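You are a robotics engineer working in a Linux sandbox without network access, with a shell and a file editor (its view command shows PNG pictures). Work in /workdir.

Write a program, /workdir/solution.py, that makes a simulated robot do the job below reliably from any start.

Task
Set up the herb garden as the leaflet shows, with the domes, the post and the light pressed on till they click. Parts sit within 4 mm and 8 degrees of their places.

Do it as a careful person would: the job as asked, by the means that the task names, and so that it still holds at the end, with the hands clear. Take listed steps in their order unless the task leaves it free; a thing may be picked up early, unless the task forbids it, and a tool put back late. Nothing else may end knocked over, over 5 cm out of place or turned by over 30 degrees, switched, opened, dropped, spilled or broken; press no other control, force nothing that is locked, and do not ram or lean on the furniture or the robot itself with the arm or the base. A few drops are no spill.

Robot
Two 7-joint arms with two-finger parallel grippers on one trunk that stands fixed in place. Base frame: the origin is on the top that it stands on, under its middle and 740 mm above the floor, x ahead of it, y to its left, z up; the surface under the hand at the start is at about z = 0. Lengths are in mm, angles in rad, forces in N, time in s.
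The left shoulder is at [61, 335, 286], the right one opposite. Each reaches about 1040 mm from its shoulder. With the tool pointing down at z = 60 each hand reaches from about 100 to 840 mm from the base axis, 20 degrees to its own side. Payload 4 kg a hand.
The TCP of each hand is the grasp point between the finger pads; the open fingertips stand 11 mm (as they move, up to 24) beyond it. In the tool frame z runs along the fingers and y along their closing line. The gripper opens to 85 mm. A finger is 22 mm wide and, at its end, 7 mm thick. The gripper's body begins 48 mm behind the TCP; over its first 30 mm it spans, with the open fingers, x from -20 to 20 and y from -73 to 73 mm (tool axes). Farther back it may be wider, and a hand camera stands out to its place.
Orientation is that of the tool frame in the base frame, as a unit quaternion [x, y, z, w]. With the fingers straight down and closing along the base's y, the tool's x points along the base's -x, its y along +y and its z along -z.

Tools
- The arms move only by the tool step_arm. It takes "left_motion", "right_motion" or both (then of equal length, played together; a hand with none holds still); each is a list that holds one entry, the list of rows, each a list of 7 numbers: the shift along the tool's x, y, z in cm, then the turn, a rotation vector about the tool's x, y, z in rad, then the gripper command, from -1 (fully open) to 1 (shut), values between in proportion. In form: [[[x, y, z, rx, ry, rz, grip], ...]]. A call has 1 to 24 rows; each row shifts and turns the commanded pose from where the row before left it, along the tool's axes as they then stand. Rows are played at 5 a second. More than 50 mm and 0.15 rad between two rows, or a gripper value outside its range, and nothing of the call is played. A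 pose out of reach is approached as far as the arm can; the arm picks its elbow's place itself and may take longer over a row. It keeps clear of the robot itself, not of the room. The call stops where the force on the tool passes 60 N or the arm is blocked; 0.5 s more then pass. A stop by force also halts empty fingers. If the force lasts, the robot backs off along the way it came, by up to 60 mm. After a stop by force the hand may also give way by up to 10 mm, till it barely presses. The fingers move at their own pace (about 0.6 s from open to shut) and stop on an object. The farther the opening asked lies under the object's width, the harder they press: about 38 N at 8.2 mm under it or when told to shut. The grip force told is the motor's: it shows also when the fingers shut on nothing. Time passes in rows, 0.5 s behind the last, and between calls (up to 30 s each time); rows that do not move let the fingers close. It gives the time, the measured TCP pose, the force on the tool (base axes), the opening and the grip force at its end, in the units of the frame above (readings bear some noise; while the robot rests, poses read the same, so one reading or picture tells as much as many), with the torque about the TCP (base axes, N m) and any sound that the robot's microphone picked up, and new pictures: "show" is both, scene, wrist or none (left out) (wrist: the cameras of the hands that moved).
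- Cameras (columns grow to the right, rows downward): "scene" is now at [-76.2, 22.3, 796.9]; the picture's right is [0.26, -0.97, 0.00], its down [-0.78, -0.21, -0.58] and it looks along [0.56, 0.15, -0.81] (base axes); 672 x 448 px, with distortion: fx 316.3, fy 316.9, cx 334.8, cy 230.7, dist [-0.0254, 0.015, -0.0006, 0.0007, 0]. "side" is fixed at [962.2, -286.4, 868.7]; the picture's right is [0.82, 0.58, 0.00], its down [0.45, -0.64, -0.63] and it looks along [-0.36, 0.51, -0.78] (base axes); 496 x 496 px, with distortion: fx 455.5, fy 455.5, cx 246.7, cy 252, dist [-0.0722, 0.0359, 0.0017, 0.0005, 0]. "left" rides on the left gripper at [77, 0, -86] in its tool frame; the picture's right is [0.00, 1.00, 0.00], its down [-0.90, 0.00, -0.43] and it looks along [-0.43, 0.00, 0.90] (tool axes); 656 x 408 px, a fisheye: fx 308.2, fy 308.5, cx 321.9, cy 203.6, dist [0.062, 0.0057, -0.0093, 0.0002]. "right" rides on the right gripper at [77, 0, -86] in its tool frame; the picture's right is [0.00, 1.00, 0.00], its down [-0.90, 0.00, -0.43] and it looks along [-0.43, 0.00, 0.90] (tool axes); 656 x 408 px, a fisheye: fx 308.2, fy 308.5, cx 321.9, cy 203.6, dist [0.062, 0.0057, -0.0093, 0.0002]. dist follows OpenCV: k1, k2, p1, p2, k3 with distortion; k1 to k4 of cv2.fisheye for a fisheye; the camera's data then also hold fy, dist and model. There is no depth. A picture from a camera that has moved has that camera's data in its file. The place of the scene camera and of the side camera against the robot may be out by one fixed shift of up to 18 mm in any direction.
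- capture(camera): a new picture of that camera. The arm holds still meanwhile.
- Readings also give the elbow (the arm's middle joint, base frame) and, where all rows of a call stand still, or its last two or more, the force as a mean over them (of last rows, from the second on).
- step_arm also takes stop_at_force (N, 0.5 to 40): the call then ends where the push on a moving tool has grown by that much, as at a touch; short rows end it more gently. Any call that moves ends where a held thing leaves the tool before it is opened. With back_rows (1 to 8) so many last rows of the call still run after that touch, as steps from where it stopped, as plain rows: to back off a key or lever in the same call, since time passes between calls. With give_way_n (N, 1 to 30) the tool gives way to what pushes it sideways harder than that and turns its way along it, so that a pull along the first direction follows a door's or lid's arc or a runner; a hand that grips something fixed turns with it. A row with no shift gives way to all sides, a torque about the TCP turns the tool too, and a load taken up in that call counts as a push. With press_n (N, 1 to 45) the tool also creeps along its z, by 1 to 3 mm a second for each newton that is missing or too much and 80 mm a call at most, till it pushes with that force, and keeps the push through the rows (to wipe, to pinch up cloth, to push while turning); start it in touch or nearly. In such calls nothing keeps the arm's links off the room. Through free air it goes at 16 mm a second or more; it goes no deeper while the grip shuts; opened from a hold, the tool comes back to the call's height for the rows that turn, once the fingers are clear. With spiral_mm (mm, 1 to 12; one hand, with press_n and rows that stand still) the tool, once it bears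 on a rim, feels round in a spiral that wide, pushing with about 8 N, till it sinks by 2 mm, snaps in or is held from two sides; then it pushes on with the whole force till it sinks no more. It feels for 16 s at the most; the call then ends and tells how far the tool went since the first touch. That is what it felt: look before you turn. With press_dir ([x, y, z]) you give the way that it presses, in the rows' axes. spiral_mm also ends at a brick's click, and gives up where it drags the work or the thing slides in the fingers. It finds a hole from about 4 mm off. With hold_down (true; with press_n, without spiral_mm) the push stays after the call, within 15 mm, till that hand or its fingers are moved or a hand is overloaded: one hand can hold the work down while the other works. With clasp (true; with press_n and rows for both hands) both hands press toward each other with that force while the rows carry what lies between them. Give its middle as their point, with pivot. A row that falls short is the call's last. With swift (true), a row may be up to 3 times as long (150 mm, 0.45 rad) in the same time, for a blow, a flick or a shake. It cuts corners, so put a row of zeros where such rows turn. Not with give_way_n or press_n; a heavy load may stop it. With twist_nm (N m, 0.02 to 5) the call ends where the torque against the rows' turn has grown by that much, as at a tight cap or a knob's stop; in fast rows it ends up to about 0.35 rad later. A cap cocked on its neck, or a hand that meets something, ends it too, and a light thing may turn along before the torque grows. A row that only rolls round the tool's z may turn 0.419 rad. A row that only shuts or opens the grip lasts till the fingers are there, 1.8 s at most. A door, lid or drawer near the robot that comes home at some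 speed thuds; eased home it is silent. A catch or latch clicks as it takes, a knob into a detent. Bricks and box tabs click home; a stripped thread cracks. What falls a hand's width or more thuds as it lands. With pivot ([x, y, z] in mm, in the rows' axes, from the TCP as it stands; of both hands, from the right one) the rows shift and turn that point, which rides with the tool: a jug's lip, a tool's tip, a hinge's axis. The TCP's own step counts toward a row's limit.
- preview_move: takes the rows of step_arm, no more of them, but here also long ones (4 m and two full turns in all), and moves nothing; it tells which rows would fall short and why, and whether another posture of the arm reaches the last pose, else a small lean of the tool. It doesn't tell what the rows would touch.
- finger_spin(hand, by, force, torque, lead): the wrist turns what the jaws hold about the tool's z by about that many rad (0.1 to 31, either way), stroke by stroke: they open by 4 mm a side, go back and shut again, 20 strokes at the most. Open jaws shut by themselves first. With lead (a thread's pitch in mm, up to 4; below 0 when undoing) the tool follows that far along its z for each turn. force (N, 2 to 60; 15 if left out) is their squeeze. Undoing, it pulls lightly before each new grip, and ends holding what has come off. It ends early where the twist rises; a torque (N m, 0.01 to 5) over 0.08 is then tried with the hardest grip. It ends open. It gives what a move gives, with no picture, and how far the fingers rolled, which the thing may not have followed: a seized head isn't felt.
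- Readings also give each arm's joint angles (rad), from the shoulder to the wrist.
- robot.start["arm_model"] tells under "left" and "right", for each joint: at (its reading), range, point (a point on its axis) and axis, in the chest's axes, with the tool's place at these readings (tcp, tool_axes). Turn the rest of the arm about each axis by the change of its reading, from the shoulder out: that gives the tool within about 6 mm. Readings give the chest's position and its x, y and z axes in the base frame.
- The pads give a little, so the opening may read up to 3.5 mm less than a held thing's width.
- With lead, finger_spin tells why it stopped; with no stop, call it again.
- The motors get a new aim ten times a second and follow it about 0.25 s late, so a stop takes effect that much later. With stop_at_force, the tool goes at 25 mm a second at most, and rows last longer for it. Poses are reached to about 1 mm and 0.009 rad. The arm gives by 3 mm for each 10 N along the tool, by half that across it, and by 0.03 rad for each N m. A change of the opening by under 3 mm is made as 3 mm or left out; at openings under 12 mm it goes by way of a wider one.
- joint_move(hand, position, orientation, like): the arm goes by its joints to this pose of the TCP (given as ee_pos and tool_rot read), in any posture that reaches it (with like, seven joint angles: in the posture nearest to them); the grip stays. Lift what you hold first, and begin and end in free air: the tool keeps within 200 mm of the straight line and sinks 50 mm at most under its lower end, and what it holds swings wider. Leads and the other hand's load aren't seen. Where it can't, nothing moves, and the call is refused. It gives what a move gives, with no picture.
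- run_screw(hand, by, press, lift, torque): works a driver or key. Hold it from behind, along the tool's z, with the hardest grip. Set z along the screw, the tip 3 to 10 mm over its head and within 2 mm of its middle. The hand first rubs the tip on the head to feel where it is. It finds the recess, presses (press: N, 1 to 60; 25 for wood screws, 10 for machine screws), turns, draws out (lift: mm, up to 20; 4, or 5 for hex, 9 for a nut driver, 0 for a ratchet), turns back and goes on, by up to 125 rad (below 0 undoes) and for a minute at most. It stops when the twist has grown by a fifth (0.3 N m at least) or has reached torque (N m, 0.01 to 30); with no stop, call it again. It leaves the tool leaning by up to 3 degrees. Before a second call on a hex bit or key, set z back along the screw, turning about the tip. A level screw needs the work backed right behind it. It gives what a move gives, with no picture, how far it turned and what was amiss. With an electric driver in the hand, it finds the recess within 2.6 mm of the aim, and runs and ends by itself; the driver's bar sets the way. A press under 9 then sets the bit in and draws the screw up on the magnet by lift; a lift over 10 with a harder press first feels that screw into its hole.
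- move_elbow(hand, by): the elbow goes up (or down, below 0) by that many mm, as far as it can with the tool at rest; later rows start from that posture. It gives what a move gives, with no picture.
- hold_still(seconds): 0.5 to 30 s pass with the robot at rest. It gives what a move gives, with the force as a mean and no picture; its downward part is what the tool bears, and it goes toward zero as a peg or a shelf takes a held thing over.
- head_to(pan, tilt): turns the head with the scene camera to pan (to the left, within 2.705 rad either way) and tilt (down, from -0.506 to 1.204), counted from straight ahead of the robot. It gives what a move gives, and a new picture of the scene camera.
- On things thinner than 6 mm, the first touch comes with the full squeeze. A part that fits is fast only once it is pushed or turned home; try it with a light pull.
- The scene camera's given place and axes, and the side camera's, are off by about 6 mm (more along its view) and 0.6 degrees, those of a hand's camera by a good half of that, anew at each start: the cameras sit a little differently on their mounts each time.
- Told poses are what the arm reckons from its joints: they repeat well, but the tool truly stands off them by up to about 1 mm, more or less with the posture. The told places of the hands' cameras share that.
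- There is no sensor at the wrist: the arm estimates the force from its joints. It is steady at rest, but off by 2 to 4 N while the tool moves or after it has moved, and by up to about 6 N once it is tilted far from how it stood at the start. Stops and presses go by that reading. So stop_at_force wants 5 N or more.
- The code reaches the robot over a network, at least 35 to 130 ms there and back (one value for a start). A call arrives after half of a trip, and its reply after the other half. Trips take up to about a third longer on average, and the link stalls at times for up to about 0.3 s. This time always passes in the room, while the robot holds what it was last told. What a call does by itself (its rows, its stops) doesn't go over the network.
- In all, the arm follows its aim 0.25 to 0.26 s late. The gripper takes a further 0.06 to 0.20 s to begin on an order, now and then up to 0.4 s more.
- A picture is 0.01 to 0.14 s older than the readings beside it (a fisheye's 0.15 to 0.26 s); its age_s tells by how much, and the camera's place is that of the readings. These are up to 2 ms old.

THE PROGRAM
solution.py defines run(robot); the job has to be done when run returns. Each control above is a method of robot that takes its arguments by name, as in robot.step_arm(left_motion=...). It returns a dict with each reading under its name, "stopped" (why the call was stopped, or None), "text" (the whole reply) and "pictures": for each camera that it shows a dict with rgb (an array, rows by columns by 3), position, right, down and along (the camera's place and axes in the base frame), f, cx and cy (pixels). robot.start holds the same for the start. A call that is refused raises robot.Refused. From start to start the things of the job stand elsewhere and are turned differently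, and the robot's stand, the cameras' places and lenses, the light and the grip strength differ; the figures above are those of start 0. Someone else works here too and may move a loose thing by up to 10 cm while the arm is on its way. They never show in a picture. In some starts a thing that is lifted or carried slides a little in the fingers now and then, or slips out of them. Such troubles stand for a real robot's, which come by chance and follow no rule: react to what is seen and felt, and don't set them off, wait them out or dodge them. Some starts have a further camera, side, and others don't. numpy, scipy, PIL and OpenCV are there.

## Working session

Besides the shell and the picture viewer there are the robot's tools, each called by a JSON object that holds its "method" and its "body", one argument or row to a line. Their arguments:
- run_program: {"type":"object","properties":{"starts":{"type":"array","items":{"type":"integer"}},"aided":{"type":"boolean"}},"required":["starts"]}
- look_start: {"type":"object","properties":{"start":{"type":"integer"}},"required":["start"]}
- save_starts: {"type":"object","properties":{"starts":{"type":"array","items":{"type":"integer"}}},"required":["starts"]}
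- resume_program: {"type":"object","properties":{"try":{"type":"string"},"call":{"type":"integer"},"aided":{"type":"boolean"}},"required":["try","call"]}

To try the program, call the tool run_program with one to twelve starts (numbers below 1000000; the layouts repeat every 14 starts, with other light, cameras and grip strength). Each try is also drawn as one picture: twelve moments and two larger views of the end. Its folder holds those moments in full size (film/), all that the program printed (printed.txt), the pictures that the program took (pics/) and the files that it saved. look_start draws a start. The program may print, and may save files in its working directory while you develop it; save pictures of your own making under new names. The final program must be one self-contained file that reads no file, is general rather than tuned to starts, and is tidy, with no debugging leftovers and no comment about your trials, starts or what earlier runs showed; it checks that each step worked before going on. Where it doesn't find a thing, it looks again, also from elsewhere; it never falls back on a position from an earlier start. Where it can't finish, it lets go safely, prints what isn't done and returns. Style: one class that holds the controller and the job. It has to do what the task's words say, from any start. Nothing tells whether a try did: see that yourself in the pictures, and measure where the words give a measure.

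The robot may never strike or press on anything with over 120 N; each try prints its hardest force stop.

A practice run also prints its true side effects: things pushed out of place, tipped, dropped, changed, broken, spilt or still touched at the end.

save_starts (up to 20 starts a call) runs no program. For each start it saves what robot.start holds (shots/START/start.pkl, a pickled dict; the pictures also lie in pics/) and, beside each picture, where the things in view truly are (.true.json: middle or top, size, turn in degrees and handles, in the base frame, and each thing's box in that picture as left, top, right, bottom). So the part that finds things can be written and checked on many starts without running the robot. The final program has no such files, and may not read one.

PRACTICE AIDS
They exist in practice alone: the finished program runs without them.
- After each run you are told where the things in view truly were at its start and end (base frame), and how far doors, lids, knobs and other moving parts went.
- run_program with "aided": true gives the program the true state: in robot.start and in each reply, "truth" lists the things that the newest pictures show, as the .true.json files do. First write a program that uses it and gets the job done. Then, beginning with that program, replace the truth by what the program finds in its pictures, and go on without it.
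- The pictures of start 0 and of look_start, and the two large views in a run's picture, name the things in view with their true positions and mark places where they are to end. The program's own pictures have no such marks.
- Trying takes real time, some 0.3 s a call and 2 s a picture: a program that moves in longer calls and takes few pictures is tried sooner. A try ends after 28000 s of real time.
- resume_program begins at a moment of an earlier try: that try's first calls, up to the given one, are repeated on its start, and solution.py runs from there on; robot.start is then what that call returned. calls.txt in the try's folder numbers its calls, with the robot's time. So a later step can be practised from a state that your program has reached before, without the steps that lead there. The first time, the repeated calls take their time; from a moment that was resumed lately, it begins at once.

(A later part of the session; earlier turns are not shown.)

```bash
cd /workdir; cat dev/src/d2_fit.py dev/src/d3_find.py
```

```text
    # ------------------------------------------------------------ fitting models to pictures

    def in_sight(self, view, thing, points):
        """Which of a thing's points the view shows."""
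        eye = view.camera[:3, 3]
        seen = sample(view.clear, project(view, points)) > 0.99
        for other in [thing] + [other for other in self.things if other is not thing and other.pose is not None]:
            way, middle = points[seen] - eye, apply(other.pose, [other.kind.middle])[0] - eye
            if len(way) and np.linalg.norm(np.cross(unit(way), middle), axis=1).min() < other.kind.radius:
                seen[seen] = ~blocked(eye, points[seen], other.kind.solids, other.pose)
        return seen

    def match_edges(self, view, thing, reach):
        """Looks across each visible edge of the model, `reach` mm either way, for the picture's edge."""
        edges, eye = thing.kind.edges, view.camera[:3, 3]
        way = edges.points - apply(inverse(thing.pose), [eye])[0]
        first, second = (edges.first * way).sum(1) < 0, (edges.second * way).sum(1) < 0
        index = np.flatnonzero((first != second) | (first & edges.sharp))
        index = index[self.in_sight(view, thing, apply(thing.pose, edges.points[index]))]
        if len(index) < 4:
            return None
        points, axes = apply(thing.pose, edges.points[index]), thing.pose[:3, :3].T
        pixels = project(view, points)
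        slopes = np.stack([project(view, points + 0.1 * step) - pixels for step in np.eye(3)], -1) / 0.1
        along = np.einsum("nab,nb->na", slopes, edges.along[index] @ axes)
        across = unit(along[:, ::-1] * [1, -1])
        pull = np.einsum("na,nab->nb", across, slopes)
        outward = np.where((pull * ((edges.first + edges.second)[index] @ axes)).sum(1) < 0, -1.0, 1.0)[:, None]
        across, pull = across * outward, pull * outward
        span = np.maximum(reach * np.linalg.norm(pull, axis=1), 2.0)[:, None]
        steps = np.arange(-np.ceil(span.max()) - 3, np.ceil(span.max()) + 3.1, 0.5)
        line = pixels[:, None] + steps[:, None] * across[:, None]
        band = line[:, :, None] + np.array([-0.3, 0, 0.3])[:, None] * along[:, None, None]
        change = np.linalg.norm(gaussian_filter1d(np.sqrt(sample(view.image, band).mean(2)), 1.6, 1, order=1), axis=2)
        leaving = np.zeros_like(change)
        for colour in set(edges.colour[index]) - {""}:
            chosen = edges.colour[index] == colour
            share = sample(view.shares[colour], line[chosen])
            leaving[chosen] = np.maximum(-10 * gaussian_filter1d(share, 4.0, 1, order=1), 0)
        strength = change / (change + 0.15) * (0.4 + leaving) * (sample(view.clear, line) > 0.99)
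        peaks = (change >= np.roll(change, 1, 1)) & (change > np.roll(change, -1, 1)) & (np.abs(steps) <= span)
        merit = peaks * strength * np.exp(-(steps / span) ** 2)
        row, best = np.arange(len(index)), np.clip(merit.argmax(1), 1, len(steps) - 2)
        before, at, after = (change[row, best + step] for step in (-1, 0, 1))
        offset = steps[best] + 0.25 * np.clip((before - after) / np.minimum(before - 2 * at + after, -1e-6), -1, 1)
        return Record(index=index, points=points, pull=pull, offset=offset, span=span[:, 0],
                      strength=(peaks * strength)[row, best], outline=(first != second)[index],
                      length=np.minimum(np.linalg.norm(along, axis=1), 8.0) / 8)

    def fit(self, things, views, spreads, reaches, frames=None, mount=False):
        """Moves the things, and with `mount` the camera on the hand, till their edges meet those in the views.

        `spreads` tell how far each thing is expected to shift (mm) and turn (degrees) along the axes of its frame.
        Things that share a single spread move as one body.
        """
        frames = frames or [shift(*apply(thing.pose, [thing.kind.middle])[0]) for thing in things]
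        numbers = np.minimum(np.arange(len(things)), len(spreads) - 1)
        starts = [thing.pose for thing in things]
        scale = np.r_[1.0, 1.0, 1.0, np.radians([1, 1, 1])]
        prior = np.diag(1 / (np.vstack([spreads, MOUNT_SPREAD]) * scale).ravel() ** 2)
        state = np.zeros((len(spreads) + 1, 6))
        mounted = self.mount
        for reach in reaches:
            slopes, offsets, weights, widths = [np.empty((0, state.size))], [[]], [[]], [[]]
            for number, thing in zip(numbers, things):
                for view in views:
                    found = self.match_edges(view, thing, reach)
                    if found:
                        block = np.zeros((len(found.index),) + state.shape)
                        for column, frame, sign in [(number, frames[number], 1)] + [(-1, view.camera, -1)] * mount:
                            pull = sign * found.pull @ frame[:3, :3]
                            block[:, column] = np.c_[pull, np.cross(apply(inverse(frame), found.points), pull)]
                        slopes.append(block.reshape(len(block), -1))
                        offsets.append(found.offset)
                        weights.append(found.strength * found.length)
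                        widths.append(found.span)
            slopes, offsets, weights, widths = map(np.concatenate, (slopes, offsets, weights, widths))
            step = np.zeros(state.size)
            for share in (1.0, 0.6, 0.4, 0.3, 0.3):
                width = np.maximum(share * widths, 0.7)
                weighted = slopes.T * weights / (1 + ((offsets - slopes @ step) / width) ** 2) ** 2 / (0.6 + width) ** 2
                step = np.linalg.solve(weighted @ slopes + prior, weighted @ offsets - prior @ state.ravel())
            state += step.reshape(state.shape)
            moves = motion(state[:, :3], state[:, 3:])
            for number, thing, start in zip(numbers, things, starts):
                thing.pose = frames[number] @ moves[number] @ inverse(frames[number]) @ start
            if mount:
                self.mount = mounted @ moves[-1]
                for view in views:
                    view.camera = view.told @ self.mount

    def agreement(self, things, views):
        """From 0 to 1, how well the views bear out the things' outlines and colours, and how much they show."""
        met = shown = 0.0
        for thing, view in product(things, views):
            found = self.match_edges(view, thing, 2.5)
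            if found:
                weight = found.length * np.where(found.outline, 1.0, 0.45)
                close = np.exp(-(found.offset / found.span) ** 2)
                full = 0.42 if thing.kind is POST and lean(thing.pose) < 30 else 0.6  # upright, it mirrors the table
                met += (weight * close * np.minimum(found.strength / full, 1)).sum()
                shown += weight.sum()
        return met / (shown + 1), shown

    # ------------------------------------------------------------ finding things

    def of_kind(self, *parts):
        return [thing for part in parts for thing in self.things if thing.kind is part]

    def hulls(self, views):
        """For each cell of the grid and each colour, how well the views agree that the cell has that colour.

        Pixels that a known thing accounts for count for little.
        """
        cells = GRID.reshape(-1, 3)
        total = np.zeros((len(cells), len(PALETTE) + 1), np.float32)
        for view in views:
            pixels = project(view, cells)
            seen = np.flatnonzero(sample(view.clear, pixels) > 0.99)
            if self.tank.pose is not None:
                behind = seen[sample(shadow(view, TANK.solids, self.tank.pose), pixels[seen]) > 0]
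                hidden = blocked(view.camera[:3, 3], cells[behind], TANK.solids, self.tank.pose)
                seen = np.setdiff1d(seen, behind[hidden], True)
            shares = {**view.shares, "black": view.shares["black"] + view.shares["brown"]}
            for thing in self.obstacles():
                covered = shadow(view, thing.kind.solids, thing.pose) > 0
                for colour in {"white", "black"} if thing.kind is LEAFLET else set(thing.kind.edges.colour) - {""}:
                    shares[colour] = np.where(covered, np.minimum(shares[colour], 0.35), shares[colour])
            total[seen] += sample(np.dstack([*shares.values(), view.clear]), pixels[seen])
        return (total[:, :-1] / np.maximum(total[:, -1:], 2)).reshape(GRID.shape[:3] + (-1,))

    @staticmethod
    def guesses(part, hulls, rests, floors):
        """Resting poses in which a kind of thing fills its colours' hulls, with their scores, the best first."""
        def values(spots, cells, colours):
            x, y, z = (np.clip(spots[:, axis, None] + cells[:, axis], 0, GRID.shape[axis] - 1) for axis in range(3))
            return hulls[x, y, z, colours] ** (2 if part is POST else 3)

        stride = 1 + int(part.radius / 110)
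        spots = np.argwhere(np.ones(GRID.shape[:2] + (1,), bool)[::stride, ::stride]) * stride
        out = []
        for rest in rests:
            pairs, colours = template(part, rest)
            dark = colours == colours.max()
            headings = np.arange(0, 360, 360 if part.round and abs(rest[2, 2]) > 0.99 else min(10, 900 // part.radius))
            for pose in np.concatenate([shift(z=floor) @ turn("z", headings) for floor in floors]):
                inner, outer = np.round(apply(pose, pairs) / CELL).astype(int).swapaxes(0, 1)
                near = spots[values(spots, inner[dark][:10], colours[dark][:10]).mean(1) > 0.15]
                for some, least in ((np.flatnonzero(dark)[:30], 0.08), (slice(None), 0.12)):
                    gain = values(near, inner[some], colours[some]) - values(near, outer[some], colours[some])
                    score = (gain.mean(1) + gain[:, dark[some]].mean(1)) / 2
                    near, score = near[score > least], score[score > least]
                out += [(score[i], shift(*GRID[tuple(near[i])]) @ pose @ rest, rest) for i in np.argsort(-score)[:60]]
        return sorted(out, key=lambda guess: -guess[0])

    def find(self, part, views, hulls, floors=(0,), within=(-np.inf, np.inf)):
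        """Looks for the missing things of a kind between two values of x; those that it finds get their poses."""
        missing = [thing for thing in self.of_kind(part) if thing.pose is None]
        searches = [(part.rests, floors, 0.0)] * bool(missing)
        searches += [(part.tumbles, range(0, 101, 10), 0.04)] * any(thing.fell for thing in missing)
        found, chosen, spread = [], [], FLAT if part in (TANK, *SCENERY) else LOOSE
        for rests, heights, doubt in searches:
            tried, enough = [], (6 + 6 * len(missing) if part.round or part is POST else 3) + 15 * bool(doubt)
            for score, pose, rest in self.guesses(part, hulls, rests, heights):
                middle, reach = apply(pose, [part.middle])[0], min(0.7 * part.radius, 60)
                if (any(np.linalg.norm(middle - at) < reach and way is rest and axis @ pose[:3, 2] > 0.88
                        for at, way, axis in tried) or not within[0] < middle[0] < within[1]
                        or self.inland(middle) < 0 or not self.can_rest(part, pose)):
                    continue
                tried.append((middle, rest, pose[:3, 2]))
                for twin in turn("z", AROUND[::2]) if part is POST and lean(pose) < 30 else part.twins:
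                    guess = Record(kind=part, pose=pose @ twin)
                    self.fit([guess], views, [spread], (25, 16) * (part is LEAFLET) + (10, 6, 3, 2))
                    agreement, shown = self.agreement([guess], views)
                    if agreement - doubt > 0.52 and shown > 0.6 * part.radius and self.can_rest(part, guess.pose):
                        found.append((agreement - doubt + 0.1 * score, guess))
                    if part is POST and agreement < 0.35:
                        break
                chosen = []
                for _, guess in sorted(found, key=lambda option: -option[0]):
                    chosen += [guess] * (not self.overlaps(part, guess.pose, chosen))
                if len(tried) >= enough * (1 if len(chosen) >= len(missing) else 3):
                    break
        for thing, guess in zip(missing, chosen):
            thing.pose = guess.pose
            self.fit([thing], views, [spread], (4, 2.5, 2))
            self.level(thing, views)

    def can_rest(self, part, pose):
        """Whether a thing at a pose would be borne by something, without being sunk into anything."""
        boards = self.of_kind(PARTS_BOARD, FAR_BOARD)
        if part in (TANK, *SCENERY):
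            return "board" in part.name or not self.overlaps(part, pose, self.obstacles(*boards))
        points = apply(pose, part.skin)
        height = points[:, 2] - np.nan_to_num(self.bare_height(points))
        unseen = BOARD_TOP * (sum(board.pose is not None for board in boards) < 2)
        borne = min(height.min() - unseen, self.gaps(pose[None], part.skin, self.obstacles())[0]) < 9
        return borne and np.percentile(height, 10) > -3.5 and not self.overlaps(part, pose, self.obstacles(*boards))

    def level(self, thing, views):
        """Stands a thing that is all but upright truly so, and gives a round one a level x axis."""
        if thing.kind.round:
            axis = thing.pose[:3, 2]
            thing.pose = (shift(*thing.pose[:3, 3]) @ turn("z", np.degrees(np.arctan2(axis[0], -axis[1])))
                          @ turn("x", lean(thing.pose)))
        floors = np.array([0, BOARD_TOP, DECK_TOP])
        floor = floors[np.abs(floors - thing.pose[2, 3]).argmin()]
        if thing.kind is DOME and lean(thing.pose) < 45 and thing.pose[2, 3] < 20:
            self.rest_dome(thing, views)
        elif lean(thing.pose) < (4 if thing.kind.round else 1) and abs(thing.pose[2, 3] - floor) < 2.5:
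            thing.pose = shift(*thing.pose[:2, 3], floor) @ turn("z", heading_of(thing.pose))
            self.fit([thing], views, [FLAT], (3, 2))

    def rest_dome(self, dome, views):
        """A dome's outline hardly tells its tilt, so it is tried both flat and leaning on a board's edge."""
        around = apply(turn("z", np.arange(0, 360, 2.0)), [[24, 0, 0]])[:, 0]
        start, options = dome.pose, []
        for tilts, bonus in (([0], 0.02), (np.arange(8, 28), 0)):
            dome.pose = start
            heading, tilt = (grid.ravel() for grid in np.meshgrid(np.arange(0, 360, 10), tilts))
            for _ in range(3):
                x, y, _ = apply(dome.pose, [DOME.middle])[0]
                poses = shift(x, y) @ turn("z", heading) @ turn("x", tilt) @ shift(*-DOME.middle)
                rim = apply(poses, around)
                height = (np.nan_to_num(self.bare_height(rim)) - rim[..., 2]).max(1)
                dome.pose = shift(z=height.min()) @ poses[height.argmin()]
                self.fit([dome], views, [(3, 3, 0.05, 0.03, 0.03, 0.03)], (4, 2))
            if not options or height.min() < options[0][2] + 1:
                options.append((self.agreement([dome], views)[0] + bonus, dome.pose, height.min()))
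        dome.pose = max(options, key=lambda option: option[0])[1]

    @staticmethod
    def overlaps(part, pose, things):
        """Whether a thing at a pose would lie partly within one of the things."""
        core = apply(pose, part.middle + 0.7 * (part.skin - part.middle))
        return any((distance(body, apply(inverse(thing.pose), core), 1.0) < 0).mean() > 0.1
                   for thing in things for body in thing.kind.solids)

    def inland(self, points):
        """How far points lie within the table's outline."""
        return -(points[..., :2] @ self.table[:, :2].T + self.table[:, 2]).max(-1)

    def bare_height(self, points):
        """The height of the table or board under points; not a number off the table."""
        height = np.where(self.inland(points) > 25, 0.0, np.nan)
        for board in self.of_kind(PARTS_BOARD, FAR_BOARD):
            if board.pose is not None:
                local = apply(inverse(board.pose), points * [1, 1, 0] + [0, 0, 5])
                height[distance(board.kind.solids[0], local, 1.0) < 0] = BOARD_TOP
        return height

    def calibrate(self, views):
        """Finds the colour cast, the table's outline and how the camera truly sits on the hand."""
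        self.balance(views)
        for view in views:
            self.develop(view)
        hulls = self.hulls(views)
        top = cv2.erode((hulls[:, :, 0, :2].sum(2) > 0.6).astype(np.uint8), np.ones((3, 3), np.uint8))
        _, labels, sizes, _ = cv2.connectedComponentsWithStats(top)
        cells = np.isin(labels, 1 + np.flatnonzero(sizes[1:, cv2.CC_STAT_AREA] > 300))
        self.table = ConvexHull(GRID[:, :, 0, :2][cells]).equations - [0, 0, 1.5 * CELL]
        marks = [Record(kind=part, pose=pose) for part in (TANK, DECK) for pose in
                 [pose for _, pose, _ in self.guesses(part, hulls, part.rests, (0,))[:40]
                  if not self.overlaps(part, pose, self.obstacles())][:1]]
        self.fit(marks, views, [(8, 8, 10 * (mark.kind is DECK) + 0.05, 0.03, 0.03, 6) for mark in marks],
                 (14, 10, 7, 4, 2.5, 2), mount=True)
        self.calibrated = True
        for view in views:
            self.develop(view)

    def find_missing(self, views):
        self.find_in_place(self.garden(), views)
        if self.tank.pose is None:
            self.find_garden(views)
        if self.tank.pose is not None:
            self.find_in_seats(views)
            for thing in self.things:
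                self.find_in_place([thing], views)
            sides = {PARTS_BOARD.name: (-np.inf, self.tank.pose[0, 3]), FAR_BOARD.name: (self.tank.pose[0, 3], np.inf)}
            floors = (0, BOARD_TOP, DECK_TOP if self.seats[0].thing else DECK_TOP - 6)
            for parts in ((*SCENERY, DECK), (LIGHT, PLUG, DOME), (BASKET, POST)):
                if any(thing.pose is None for thing in self.of_kind(*parts)):
                    hulls = self.hulls(views)
                    for part in parts:
                        self.find(part, views, hulls, (0,) if part in SCENERY else floors,
                                  sides.get(part.name, (-np.inf, np.inf)))
        return all(thing.pose is not None for thing in self.things)

    def find_in_place(self, things, views):
        """Looks whether missing things, as one body, are still about where they were last seen."""
        first = things[0]
        if first.pose is None and first.last is not None and not (first.fell and first.kind.round):
            for thing in things:
                thing.pose = thing.last
            loose = not first.seated and first.kind not in SCENERY
            if not self.follow(things, views, LOOSE if loose else FLAT, 0.68 if first.kind is POST else 0.6):
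                for thing in things:
                    thing.pose = None
            elif loose:
                self.level(first, views)

    def find_garden(self, views):
        """Finds the tank, by the deck once that is on it, and with it all that has been fitted."""
        deck = self.seats[0].thing
        if deck is None:
            return self.find(TANK, views, self.hulls(views))
        self.find(DECK, views, self.hulls(views), (deck.last[2, 3],))
        if deck.pose is None:
            return
        options = []
        for twin in (0, 180):
            move = shift(*deck.pose[:2, 3], 0) @ turn("z", heading_of(deck.pose) + twin - heading_of(deck.last)) @ shift(
                *-deck.last[:2, 3], 0)
            guess = Record(kind=TANK, pose=move @ self.tank.last)
            options.append((self.agreement([guess], views)[0] + 0.05 * move[0, 0], move))
        for thing in self.garden():
            thing.pose = max(options, key=lambda option: option[0])[1] @ thing.last
        self.follow(self.garden(), views)

    def find_in_seats(self, views):
        """Looks for missing parts in the free seats."""
        for seat in self.seats:
            thing = next((thing for thing in self.of_kind(seat.kind) if thing.pose is None), None)
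            if thing and seat.thing is None and seat.carrier.thing:
                thing.pose = self.seat_poses(seat)[0]
                if self.follow([thing], views, LOOSE if seat.kind is DOME else IN_SEAT, 0.62):
                    self.take_seat(thing)
                else:
                    thing.pose = None

    def survey(self):
        """Looks over the table, calibrates the camera and finds everything."""
        views = self.look_from([pointing(*place) for place in SURVEY])
        self.calibrate(views)
        if not self.find_missing(views):
            self.search(views)
        self.fit(self.things, views, [FLAT if lean(thing.pose) < 0.5 else LOOSE for thing in self.things],
                 (3, 2, 2), mount=True)
        for thing in self.things:
            self.level(thing, views)

    def search(self, views=()):
        """Looks for what is missing: around where it was last, then over the whole table, then from elsewhere."""
        views = list(views)
        places = [apply(thing.last, [thing.kind.middle])[0] for thing in self.things
                  if thing.pose is None and thing.last is not None]
        rounds = [lambda: self.vantages(np.r_[places[0][:2], 40], 4, 200.0)] * bool(places)
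        rounds += [lambda: [shift(z=self.skyline()) @ pointing(*place) for place in SURVEY]] * (not views)
        rounds += [lambda x=x: np.concatenate([self.vantages(np.array([x, y, 20.0]), 3) for y in (60, 340)])
                   for x in (230, 450, 700, 950)]
        for number, tools in enumerate(rounds):
            for thing in self.things if number == 2 else ():
                thing.fell |= hasattr(thing.kind, "grips") and not thing.seated
            views += self.look_from(tools())
            if self.find_missing(views):
                return
        self.things = [thing for thing in self.things if thing.pose is not None or thing.kind not in SCENERY]
        missing = [thing.kind.name for thing in self.things if thing.pose is None]
        if missing:
            raise Stuck("not found: " + ", ".join(missing))

    # ------------------------------------------------------------ keeping track

    def garden(self):
        return [thing for thing in self.things if thing.seated]

    def lose(self, thing, fell=False):
        """Notes that a thing has to be looked for; after a fall it may lie in any way."""
        thing.fell = fell
        for other in self.garden() if thing.seated else [thing]:
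            if other.pose is not None:
                other.last, other.pose = other.pose, None

    def follow(self, things, views, spread=FLAT, least=0.5):
        """Fits things, as one body, to new views; returns whether they are there, or None if too little shows."""
        before = [thing.pose for thing in things]
        if self.agreement(things, views)[1] < 5 * len(things) ** 0.8 + 15 * (self.tank in things):
            return None
        self.fit(things, views, [spread], (np.clip(2 * spread[0], 4, 10), 4, 2.5, 2))
        there = bool(self.agreement(things, views)[0] > least)
        for thing, pose in zip(things, before) if not there else ():
            thing.pose = pose
        return there

    def measure_garden(self):
        """Looks at the tank and all that is on it from several sides."""
        views = self.look_from(self.vantages(apply(self.tank.pose, [[0, 20, DECK_TOP]])[0], 3))
        if not self.follow(self.garden(), views):
            self.lose(self.tank)
            raise Setback("the tank has been moved")
        return views

    def check(self, view, *but, least=0.35):
        """Makes sure that what a view shows is where it was; returns how the garden stands off its place in it.

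        That small offset is the error of the arm's posture there, so it holds for what the hand does next.
        """
        garden = self.garden()
        before = [thing.pose for thing in garden]
        gone = [self.tank] if self.follow(garden, [view], STEADY, least) is False else []
        offset = self.tank.pose @ inverse(before[0])
        for thing, pose in zip(garden, before):
            thing.pose = pose
        for thing in self.obstacles(*but, *garden)[:-1]:
            agreement, shown = self.agreement([thing], [view])
            if agreement < 0.3 and shown > max(12, thing.kind.radius / 3):
                pose = thing.pose
                gone += [thing] * (not self.follow([thing], [view], STEADY, 0.45))
                thing.pose = pose
        for thing in gone:
            self.lose(thing)
        if gone:
            raise Setback("moved: " + ", ".join(thing.kind.name for thing in gone))
        if apart(before[0], offset @ before[0])[0] > 4.5:
            self.garden_measured = False
            raise Setback("the tank has shifted")
        return offset

    def fit_in_hand(self, view):
        """Measures how the held thing sits between the fingers: it may have slid, swung, rolled or given way."""
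        thing, best = self.held, None
        rolls = [0] + both_ways(7, 14) * (thing.kind is POST and self.grip.width > 20)
        swings = both_ways(7, 15, 25) * (not thing.kind.round)
        squash = np.diag([1, min((view.width - 0.8) / self.grip.width, 1) if thing.kind is DOME else 1, 1, 1])
        near, far = ((1.5, 0.4, 1.0, 1.5, 2, 1.5), (5, 3, 2, 1.5)), ((6, 0.6, 6, 3, 12, 3), (14, 10, 7, 4, 2.5, 1.5))
        tries = [(0, near, 0.0), (0, far, 0.1 if thing.kind.round else 0.06)] + [(swing, near, 0.06) for swing in swings]
        for roll, (swing, (spread, reaches), penalty) in product(rolls, tries):
            start = turn("y", swing) @ thing.in_hand @ turn("z", roll)
            thing.pose = view.tool @ squash @ start
            self.fit([thing], [view], [spread], reaches, [view.tool])
            agreement = self.agreement([thing], [view])[0] - penalty - abs(roll) / 400
            if best is None or agreement > best[0]:
                best = agreement, thing.pose @ inverse(squash @ start) @ start
        thing.pose = best[1]
        thing.in_hand = inverse(view.tool) @ thing.pose
        return best[0]
```

```bash
cd /workdir; cat dev/src/e_plan.py
```

```text
    # ------------------------------------------------------------ choosing grips

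    def usable_grips(self, part):
        """The grips of a kind of part whose open fingers come in without touching the part itself."""
        if part.name not in self.grip_lists:
            itself = [Record(kind=part, pose=np.eye(4))]
            wide = np.array([grip.wide for grip in part.grips])
            tools = np.array([grip.tool for grip in part.grips])
            gap = np.zeros(len(tools))
            for opening in np.unique(wide):
                chosen, points = wide == opening, hand_points(opening)
                gap[chosen] = np.min([self.gaps(tools[chosen] @ shift(z=-back), points, itself, 3.0)
                                      for back in (0, 15, 35)], 0)
            self.grip_lists[part.name] = [grip for grip, room in zip(part.grips, gap) if room > 1.0]
        return self.grip_lists[part.name]

    def reach_cost(self, tools, lift, things):
        """What it costs the arm to come to the tool poses along the fingers and from above."""
        joints, miss = self.solve(tools)
        cost = self.strain(joints, miss) + self.distrust(tools)
        for other in (tools, tools @ shift(z=-APPROACH), shift(z=lift) @ tools):
            alive = np.isfinite(cost)
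            if alive.any():
                reached, miss = self.solve(other[alive], joints[alive])
                cost[alive] = np.maximum(cost[alive], self.strain(reached, miss))
                cost[alive] += np.where(self.arm_room(reached, things) < 10, np.inf, 0)
        return cost

    def rate(self, thing, tools, grips, lift, releasing=False):
        """What it costs to have the hand on the thing at the tool poses; infinite where it can't be."""
        openings = np.array([min(grip.width + 12, grip.wide) if releasing else grip.wide for grip in grips])
        sizes = np.c_[openings, [grip.width for grip in grips]]
        _, first, same = np.unique(np.c_[np.round(tools[:, :3].reshape(-1, 12), 2) + 0.0, sizes], axis=0,
                                   return_index=True, return_inverse=True)
        tools, sizes = tools[first], sizes[first]
        things = self.obstacles(thing)
        cost = self.reach_cost(tools, lift, things[:-1])
        for opening, width in np.unique(sizes, axis=0):
            alive = np.flatnonzero(np.isfinite(cost) & (sizes == [opening, width]).all(1))
            wide, shut = hand_points(opening), hand_points(width)
            for points, way, least in ((wide, lambda at: at, 0.7), (shut, lambda at: at, 0.7),
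                                       (wide, lambda at: shift(z=8) @ at, 2.0),
                                       (wide, lambda at: at @ shift(z=-25), 2.0),
                                       (wide, lambda at: at @ shift(z=-APPROACH), 4.0),
                                       (shut, lambda at: shift(z=lift / 2) @ at, 2.0),
                                       (shut, lambda at: shift(z=lift) @ at, 4.0)):
                if len(alive):
                    room = self.room(way(tools[alive]), points, things)
                    cost[alive] += np.where(room < least, np.inf, (least > 1) * 0.7 * np.maximum(9 - room, 0))
                    alive = alive[room >= least]
        return cost[same.ravel()]

    def release_height(self, grip, pose, floor):
        """How far above the pose a thing must be let go for the fingers to stay over the floor."""
        lowest = apply(pose @ grip.hold, skin(finger_solids(grip.width)[::3], 3.0))[..., 2].min(-1)
        return np.maximum(floor + 2 - lowest, 0)

    def fitting_costs(self, thing, grips, seats):
        """For each grip, the cost of fitting the thing with it and the best of the seat's equal poses."""
        floor = seats[0][2, 3] + thing.kind.ledge
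        tools = np.concatenate([shift(z=self.release_height(grip, seats[0], floor)) @ seats @ grip.hold
                                for grip in grips])
        cost = self.rate(thing, tools, [grip for grip in grips for _ in seats], thing.kind.lead, True)
        cost = cost.reshape(len(grips), -1) + 0.5 * np.abs(self.elbow_up(tools)[:, 6]).reshape(len(grips), -1)
        return cost.min(1), cost.argmin(1)

    def picking_costs(self, thing, pose, grips):
        tools = pose @ np.array([grip.tool for grip in grips])
        return (self.rate(thing, tools, grips, LIFT) + [grip.cost for grip in grips]
                + 0.5 * np.abs(self.elbow_up(tools)[:, 6]) + lean(tools @ turn("x", 180)) / 25)

    def plan(self, thing, seats):
        """A grip, and either the seat that it leads to or a spot where the thing can be gripped anew."""
        grips = self.usable_grips(thing.kind)
        costs = self.picking_costs(thing, thing.pose, grips)
        takes = [(cost, grip) for cost, grip in zip(costs, grips) if np.isfinite(cost)]
        if not takes:
            raise Setback("no grip reaches the " + thing.kind.name)
        direct = [(cost, grip) for cost, grip in takes if grip.fits]
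        if direct:
            fitting, which = self.fitting_costs(thing, [grip for _, grip in direct], seats)
            total = fitting + [cost for cost, _ in direct]
            best = total.argmin()
            if np.isfinite(total[best]):
                return Record(grip=direct[best][1], seat=which[best], spot=None, cost=total[best])
        return self.plan_spot(thing, seats, takes)

    def plan_nudge(self, thing):
        """Where the shut fingers start and end a push that leaves a thing in the open."""
        others, grips = self.obstacles(thing), self.usable_grips(thing.kind)
        body = apply(thing.pose, thing.kind.skin)
        middle = apply(thing.pose, [thing.kind.middle])[0]
        heading, tilt = (grid.ravel() for grid in np.meshgrid(AROUND, [0, 15, 30, 45]))
        fingers, options = [Record(width=0.0, wide=0.0)] * len(tilt), []
        for way, length in product(turn("z", AROUND)[:, :3, 0], (25, 50, 90)):
            track = shift(*np.outer(way, np.linspace(10, length, 6)) + [[0], [0], [3]]) @ thing.pose
            room = self.gaps(track, thing.kind.skin, others, 60.0)
            if room.min() > 0 and self.inland(middle + length * way) > 50:
                options.append((length / 8 - room[-1] + 10 * self.chance.random(), way, length))
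        for _, way, length in sorted(options, key=lambda option: option[0]):
            behind = middle + way * (((body - middle) @ way).min() - 19)
            starts = pointing(*behind[:2], body[:, 2].min() + 4 + tilt / 6, heading, tilt) @ shift(z=-fingertip(0.0))
            ends = shift(*(length + 10) * way) @ starts
            cost = self.rate(None, starts, fingers, LIFT) + self.rate(thing, ends, fingers, LIFT) + tilt / 5
            if np.isfinite(cost).any() and np.isfinite(
                    self.picking_costs(thing, shift(*length * way) @ thing.pose, grips)).any():
                return starts[cost.argmin()], ends[cost.argmin()]
        raise Setback("no grip reaches the " + thing.kind.name)

    def rough_costs(self, spots, floors, grips, slack=0.0):
        """For each spot and grip, a quick estimate of the cost that leaves out what stands around."""
        tools = spots[:, None] @ np.array([grip.hold for grip in grips])
        lowest = np.transpose([(column[:, 2, :3] @ hand_points(grip.width).T).min(1) + column[:, 2, 3]
                               for column, grip in zip(tools.swapaxes(0, 1), grips)])
        clear = lowest > floors[:, None] + 0.5 - slack
        cost = np.full(clear.shape, np.inf)
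        if clear.any():
            joints = self.elbow_up(tools[clear])
            miss = np.linalg.norm((self.forward(joints)[0] - tools[clear])[:, :3, 3], axis=1)
            cost[clear] = self.strain(joints, miss / 5) + np.abs(joints[:, 6]) + lean(tools[clear] @ turn("x", 180)) / 25
        return cost

    def plan_spot(self, thing, seats, takes):
        """The best spot to set the thing down on with one of the grips, on the way to a grip that can fit it."""
        grips = self.usable_grips(thing.kind)
        spots, floors, spot_costs = self.free_spots(thing, 200000 // len(grips))
        fits = np.array([grip.fits for grip in grips])
        to_go = np.full(len(grips), np.inf)
        to_go[fits] = self.fitting_costs(thing, [grip for grip in grips if grip.fits], seats)[0]
        if not (np.isfinite(to_go).any() and len(spots)):
            raise Setback("no way to bring the " + thing.kind.name + " to its seat")
        table = self.rough_costs(spots, floors, grips) + [grip.cost for grip in grips]
        for _ in range(3):
            by_spot = (table + (spot_costs + (table + to_go).min(1))[:, None]).min(0)
            to_go = np.minimum(to_go, REGRIP_COST + by_spot)
        if len(takes) > 12:
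            takes = sorted(takes, key=lambda take: take[0] + by_spot[grips.index(take[1])])[:12]
        spins = turn("z", AROUND if thing.kind.round else [0])
        poses = (spots[:, None] @ spins).reshape(-1, 4, 4)
        spot_of = np.arange(len(poses)) // len(spins)
        so_far = spot_costs[spot_of, None] + [cost for cost, _ in takes]
        rough = (so_far + self.rough_costs(poses, floors[spot_of], [grip for _, grip in takes], 4.0)
                 + (table + to_go).min(1)[spot_of, None])
        order, plans, onward = np.argsort(rough, None)[:min(np.isfinite(rough).sum(), 1200)], [], {}
        for first in range(0, len(order), 60):
            pose, take = np.unravel_index(order[first:first + 60], rough.shape)
            used = [takes[i][1] for i in take]
            tools = np.array([shift(z=self.release_height(grip, poses[i], floors[spot_of[i]] - 1)) @ poses[i] @ grip.hold
                              for i, grip in zip(pose, used)])
            cost = so_far[pose, take] + self.rate(thing, tools, used, LIFT, True)
            for i in np.flatnonzero(np.isfinite(cost))[:10]:
                spot = spot_of[pose[i]]
                if spot not in onward:
                    best = np.argsort(table[spot] + to_go)[:8]
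                    onward[spot] = (self.picking_costs(thing, spots[spot], [grips[j] for j in best]) + to_go[best]).min()
                plans.append(Record(grip=used[i], seat=None, spot=poses[pose[i]], cost=cost[i] + onward[spot]))
            if plans and min(plan.cost for plan in plans) < rough[pose[-1], take[-1]] + 10:
                break
        if not any(np.isfinite(plan.cost) for plan in plans):
            raise Setback("no spot to set the " + thing.kind.name + " down")
        return min(plans, key=lambda plan: plan.cost)

    def free_spots(self, thing, most):
        """Resting poses on bare table or board with room around them, with the height of each floor and a cost."""
        found, others = [], self.obstacles(thing)
        for number, stand in enumerate(thing.kind.stands):
            x, y, heading = self.chance.uniform([200, -120, 0], [960, 360, 360], (20000, 3)).T
            places, body = shift(x, y, 0) @ turn("z", heading), apply(stand, thing.kind.skin)
            foot = body[body[:, 2] < 3]
            rim = np.vstack([foot + (30 if thing.kind is POST or number else 10) * unit(foot * [1, 1, 0]), foot])
            height = self.bare_height(apply(places, rim))
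            level = height[:, np.abs(rim[:, 0]) < 50].min(1) >= height.max(1)
            floors = height[level].max(1)
            places = shift(z=floors) @ places[level]
            room = np.minimum(self.gaps(shift(z=40) @ places, thinned(body, 15.0), others, 40.0),
                              4 * self.gaps(shift(z=9) @ places, rim, others, 10.0))
            way = sum(np.linalg.norm(places[:, :2, 3] - other.pose[:2, 3], axis=1) for other in (thing, self.tank))
            cost = way / 100 + (40 - room) / 4 + 10 * number + np.maximum(130 - self.inland(places[:, :3, 3]), 0) / 10
            kept = np.flatnonzero(room > 20)[:most // len(thing.kind.stands)]
            found.append((places[kept] @ stand, floors[kept], cost[kept]))
        return map(np.concatenate, zip(*found))
```

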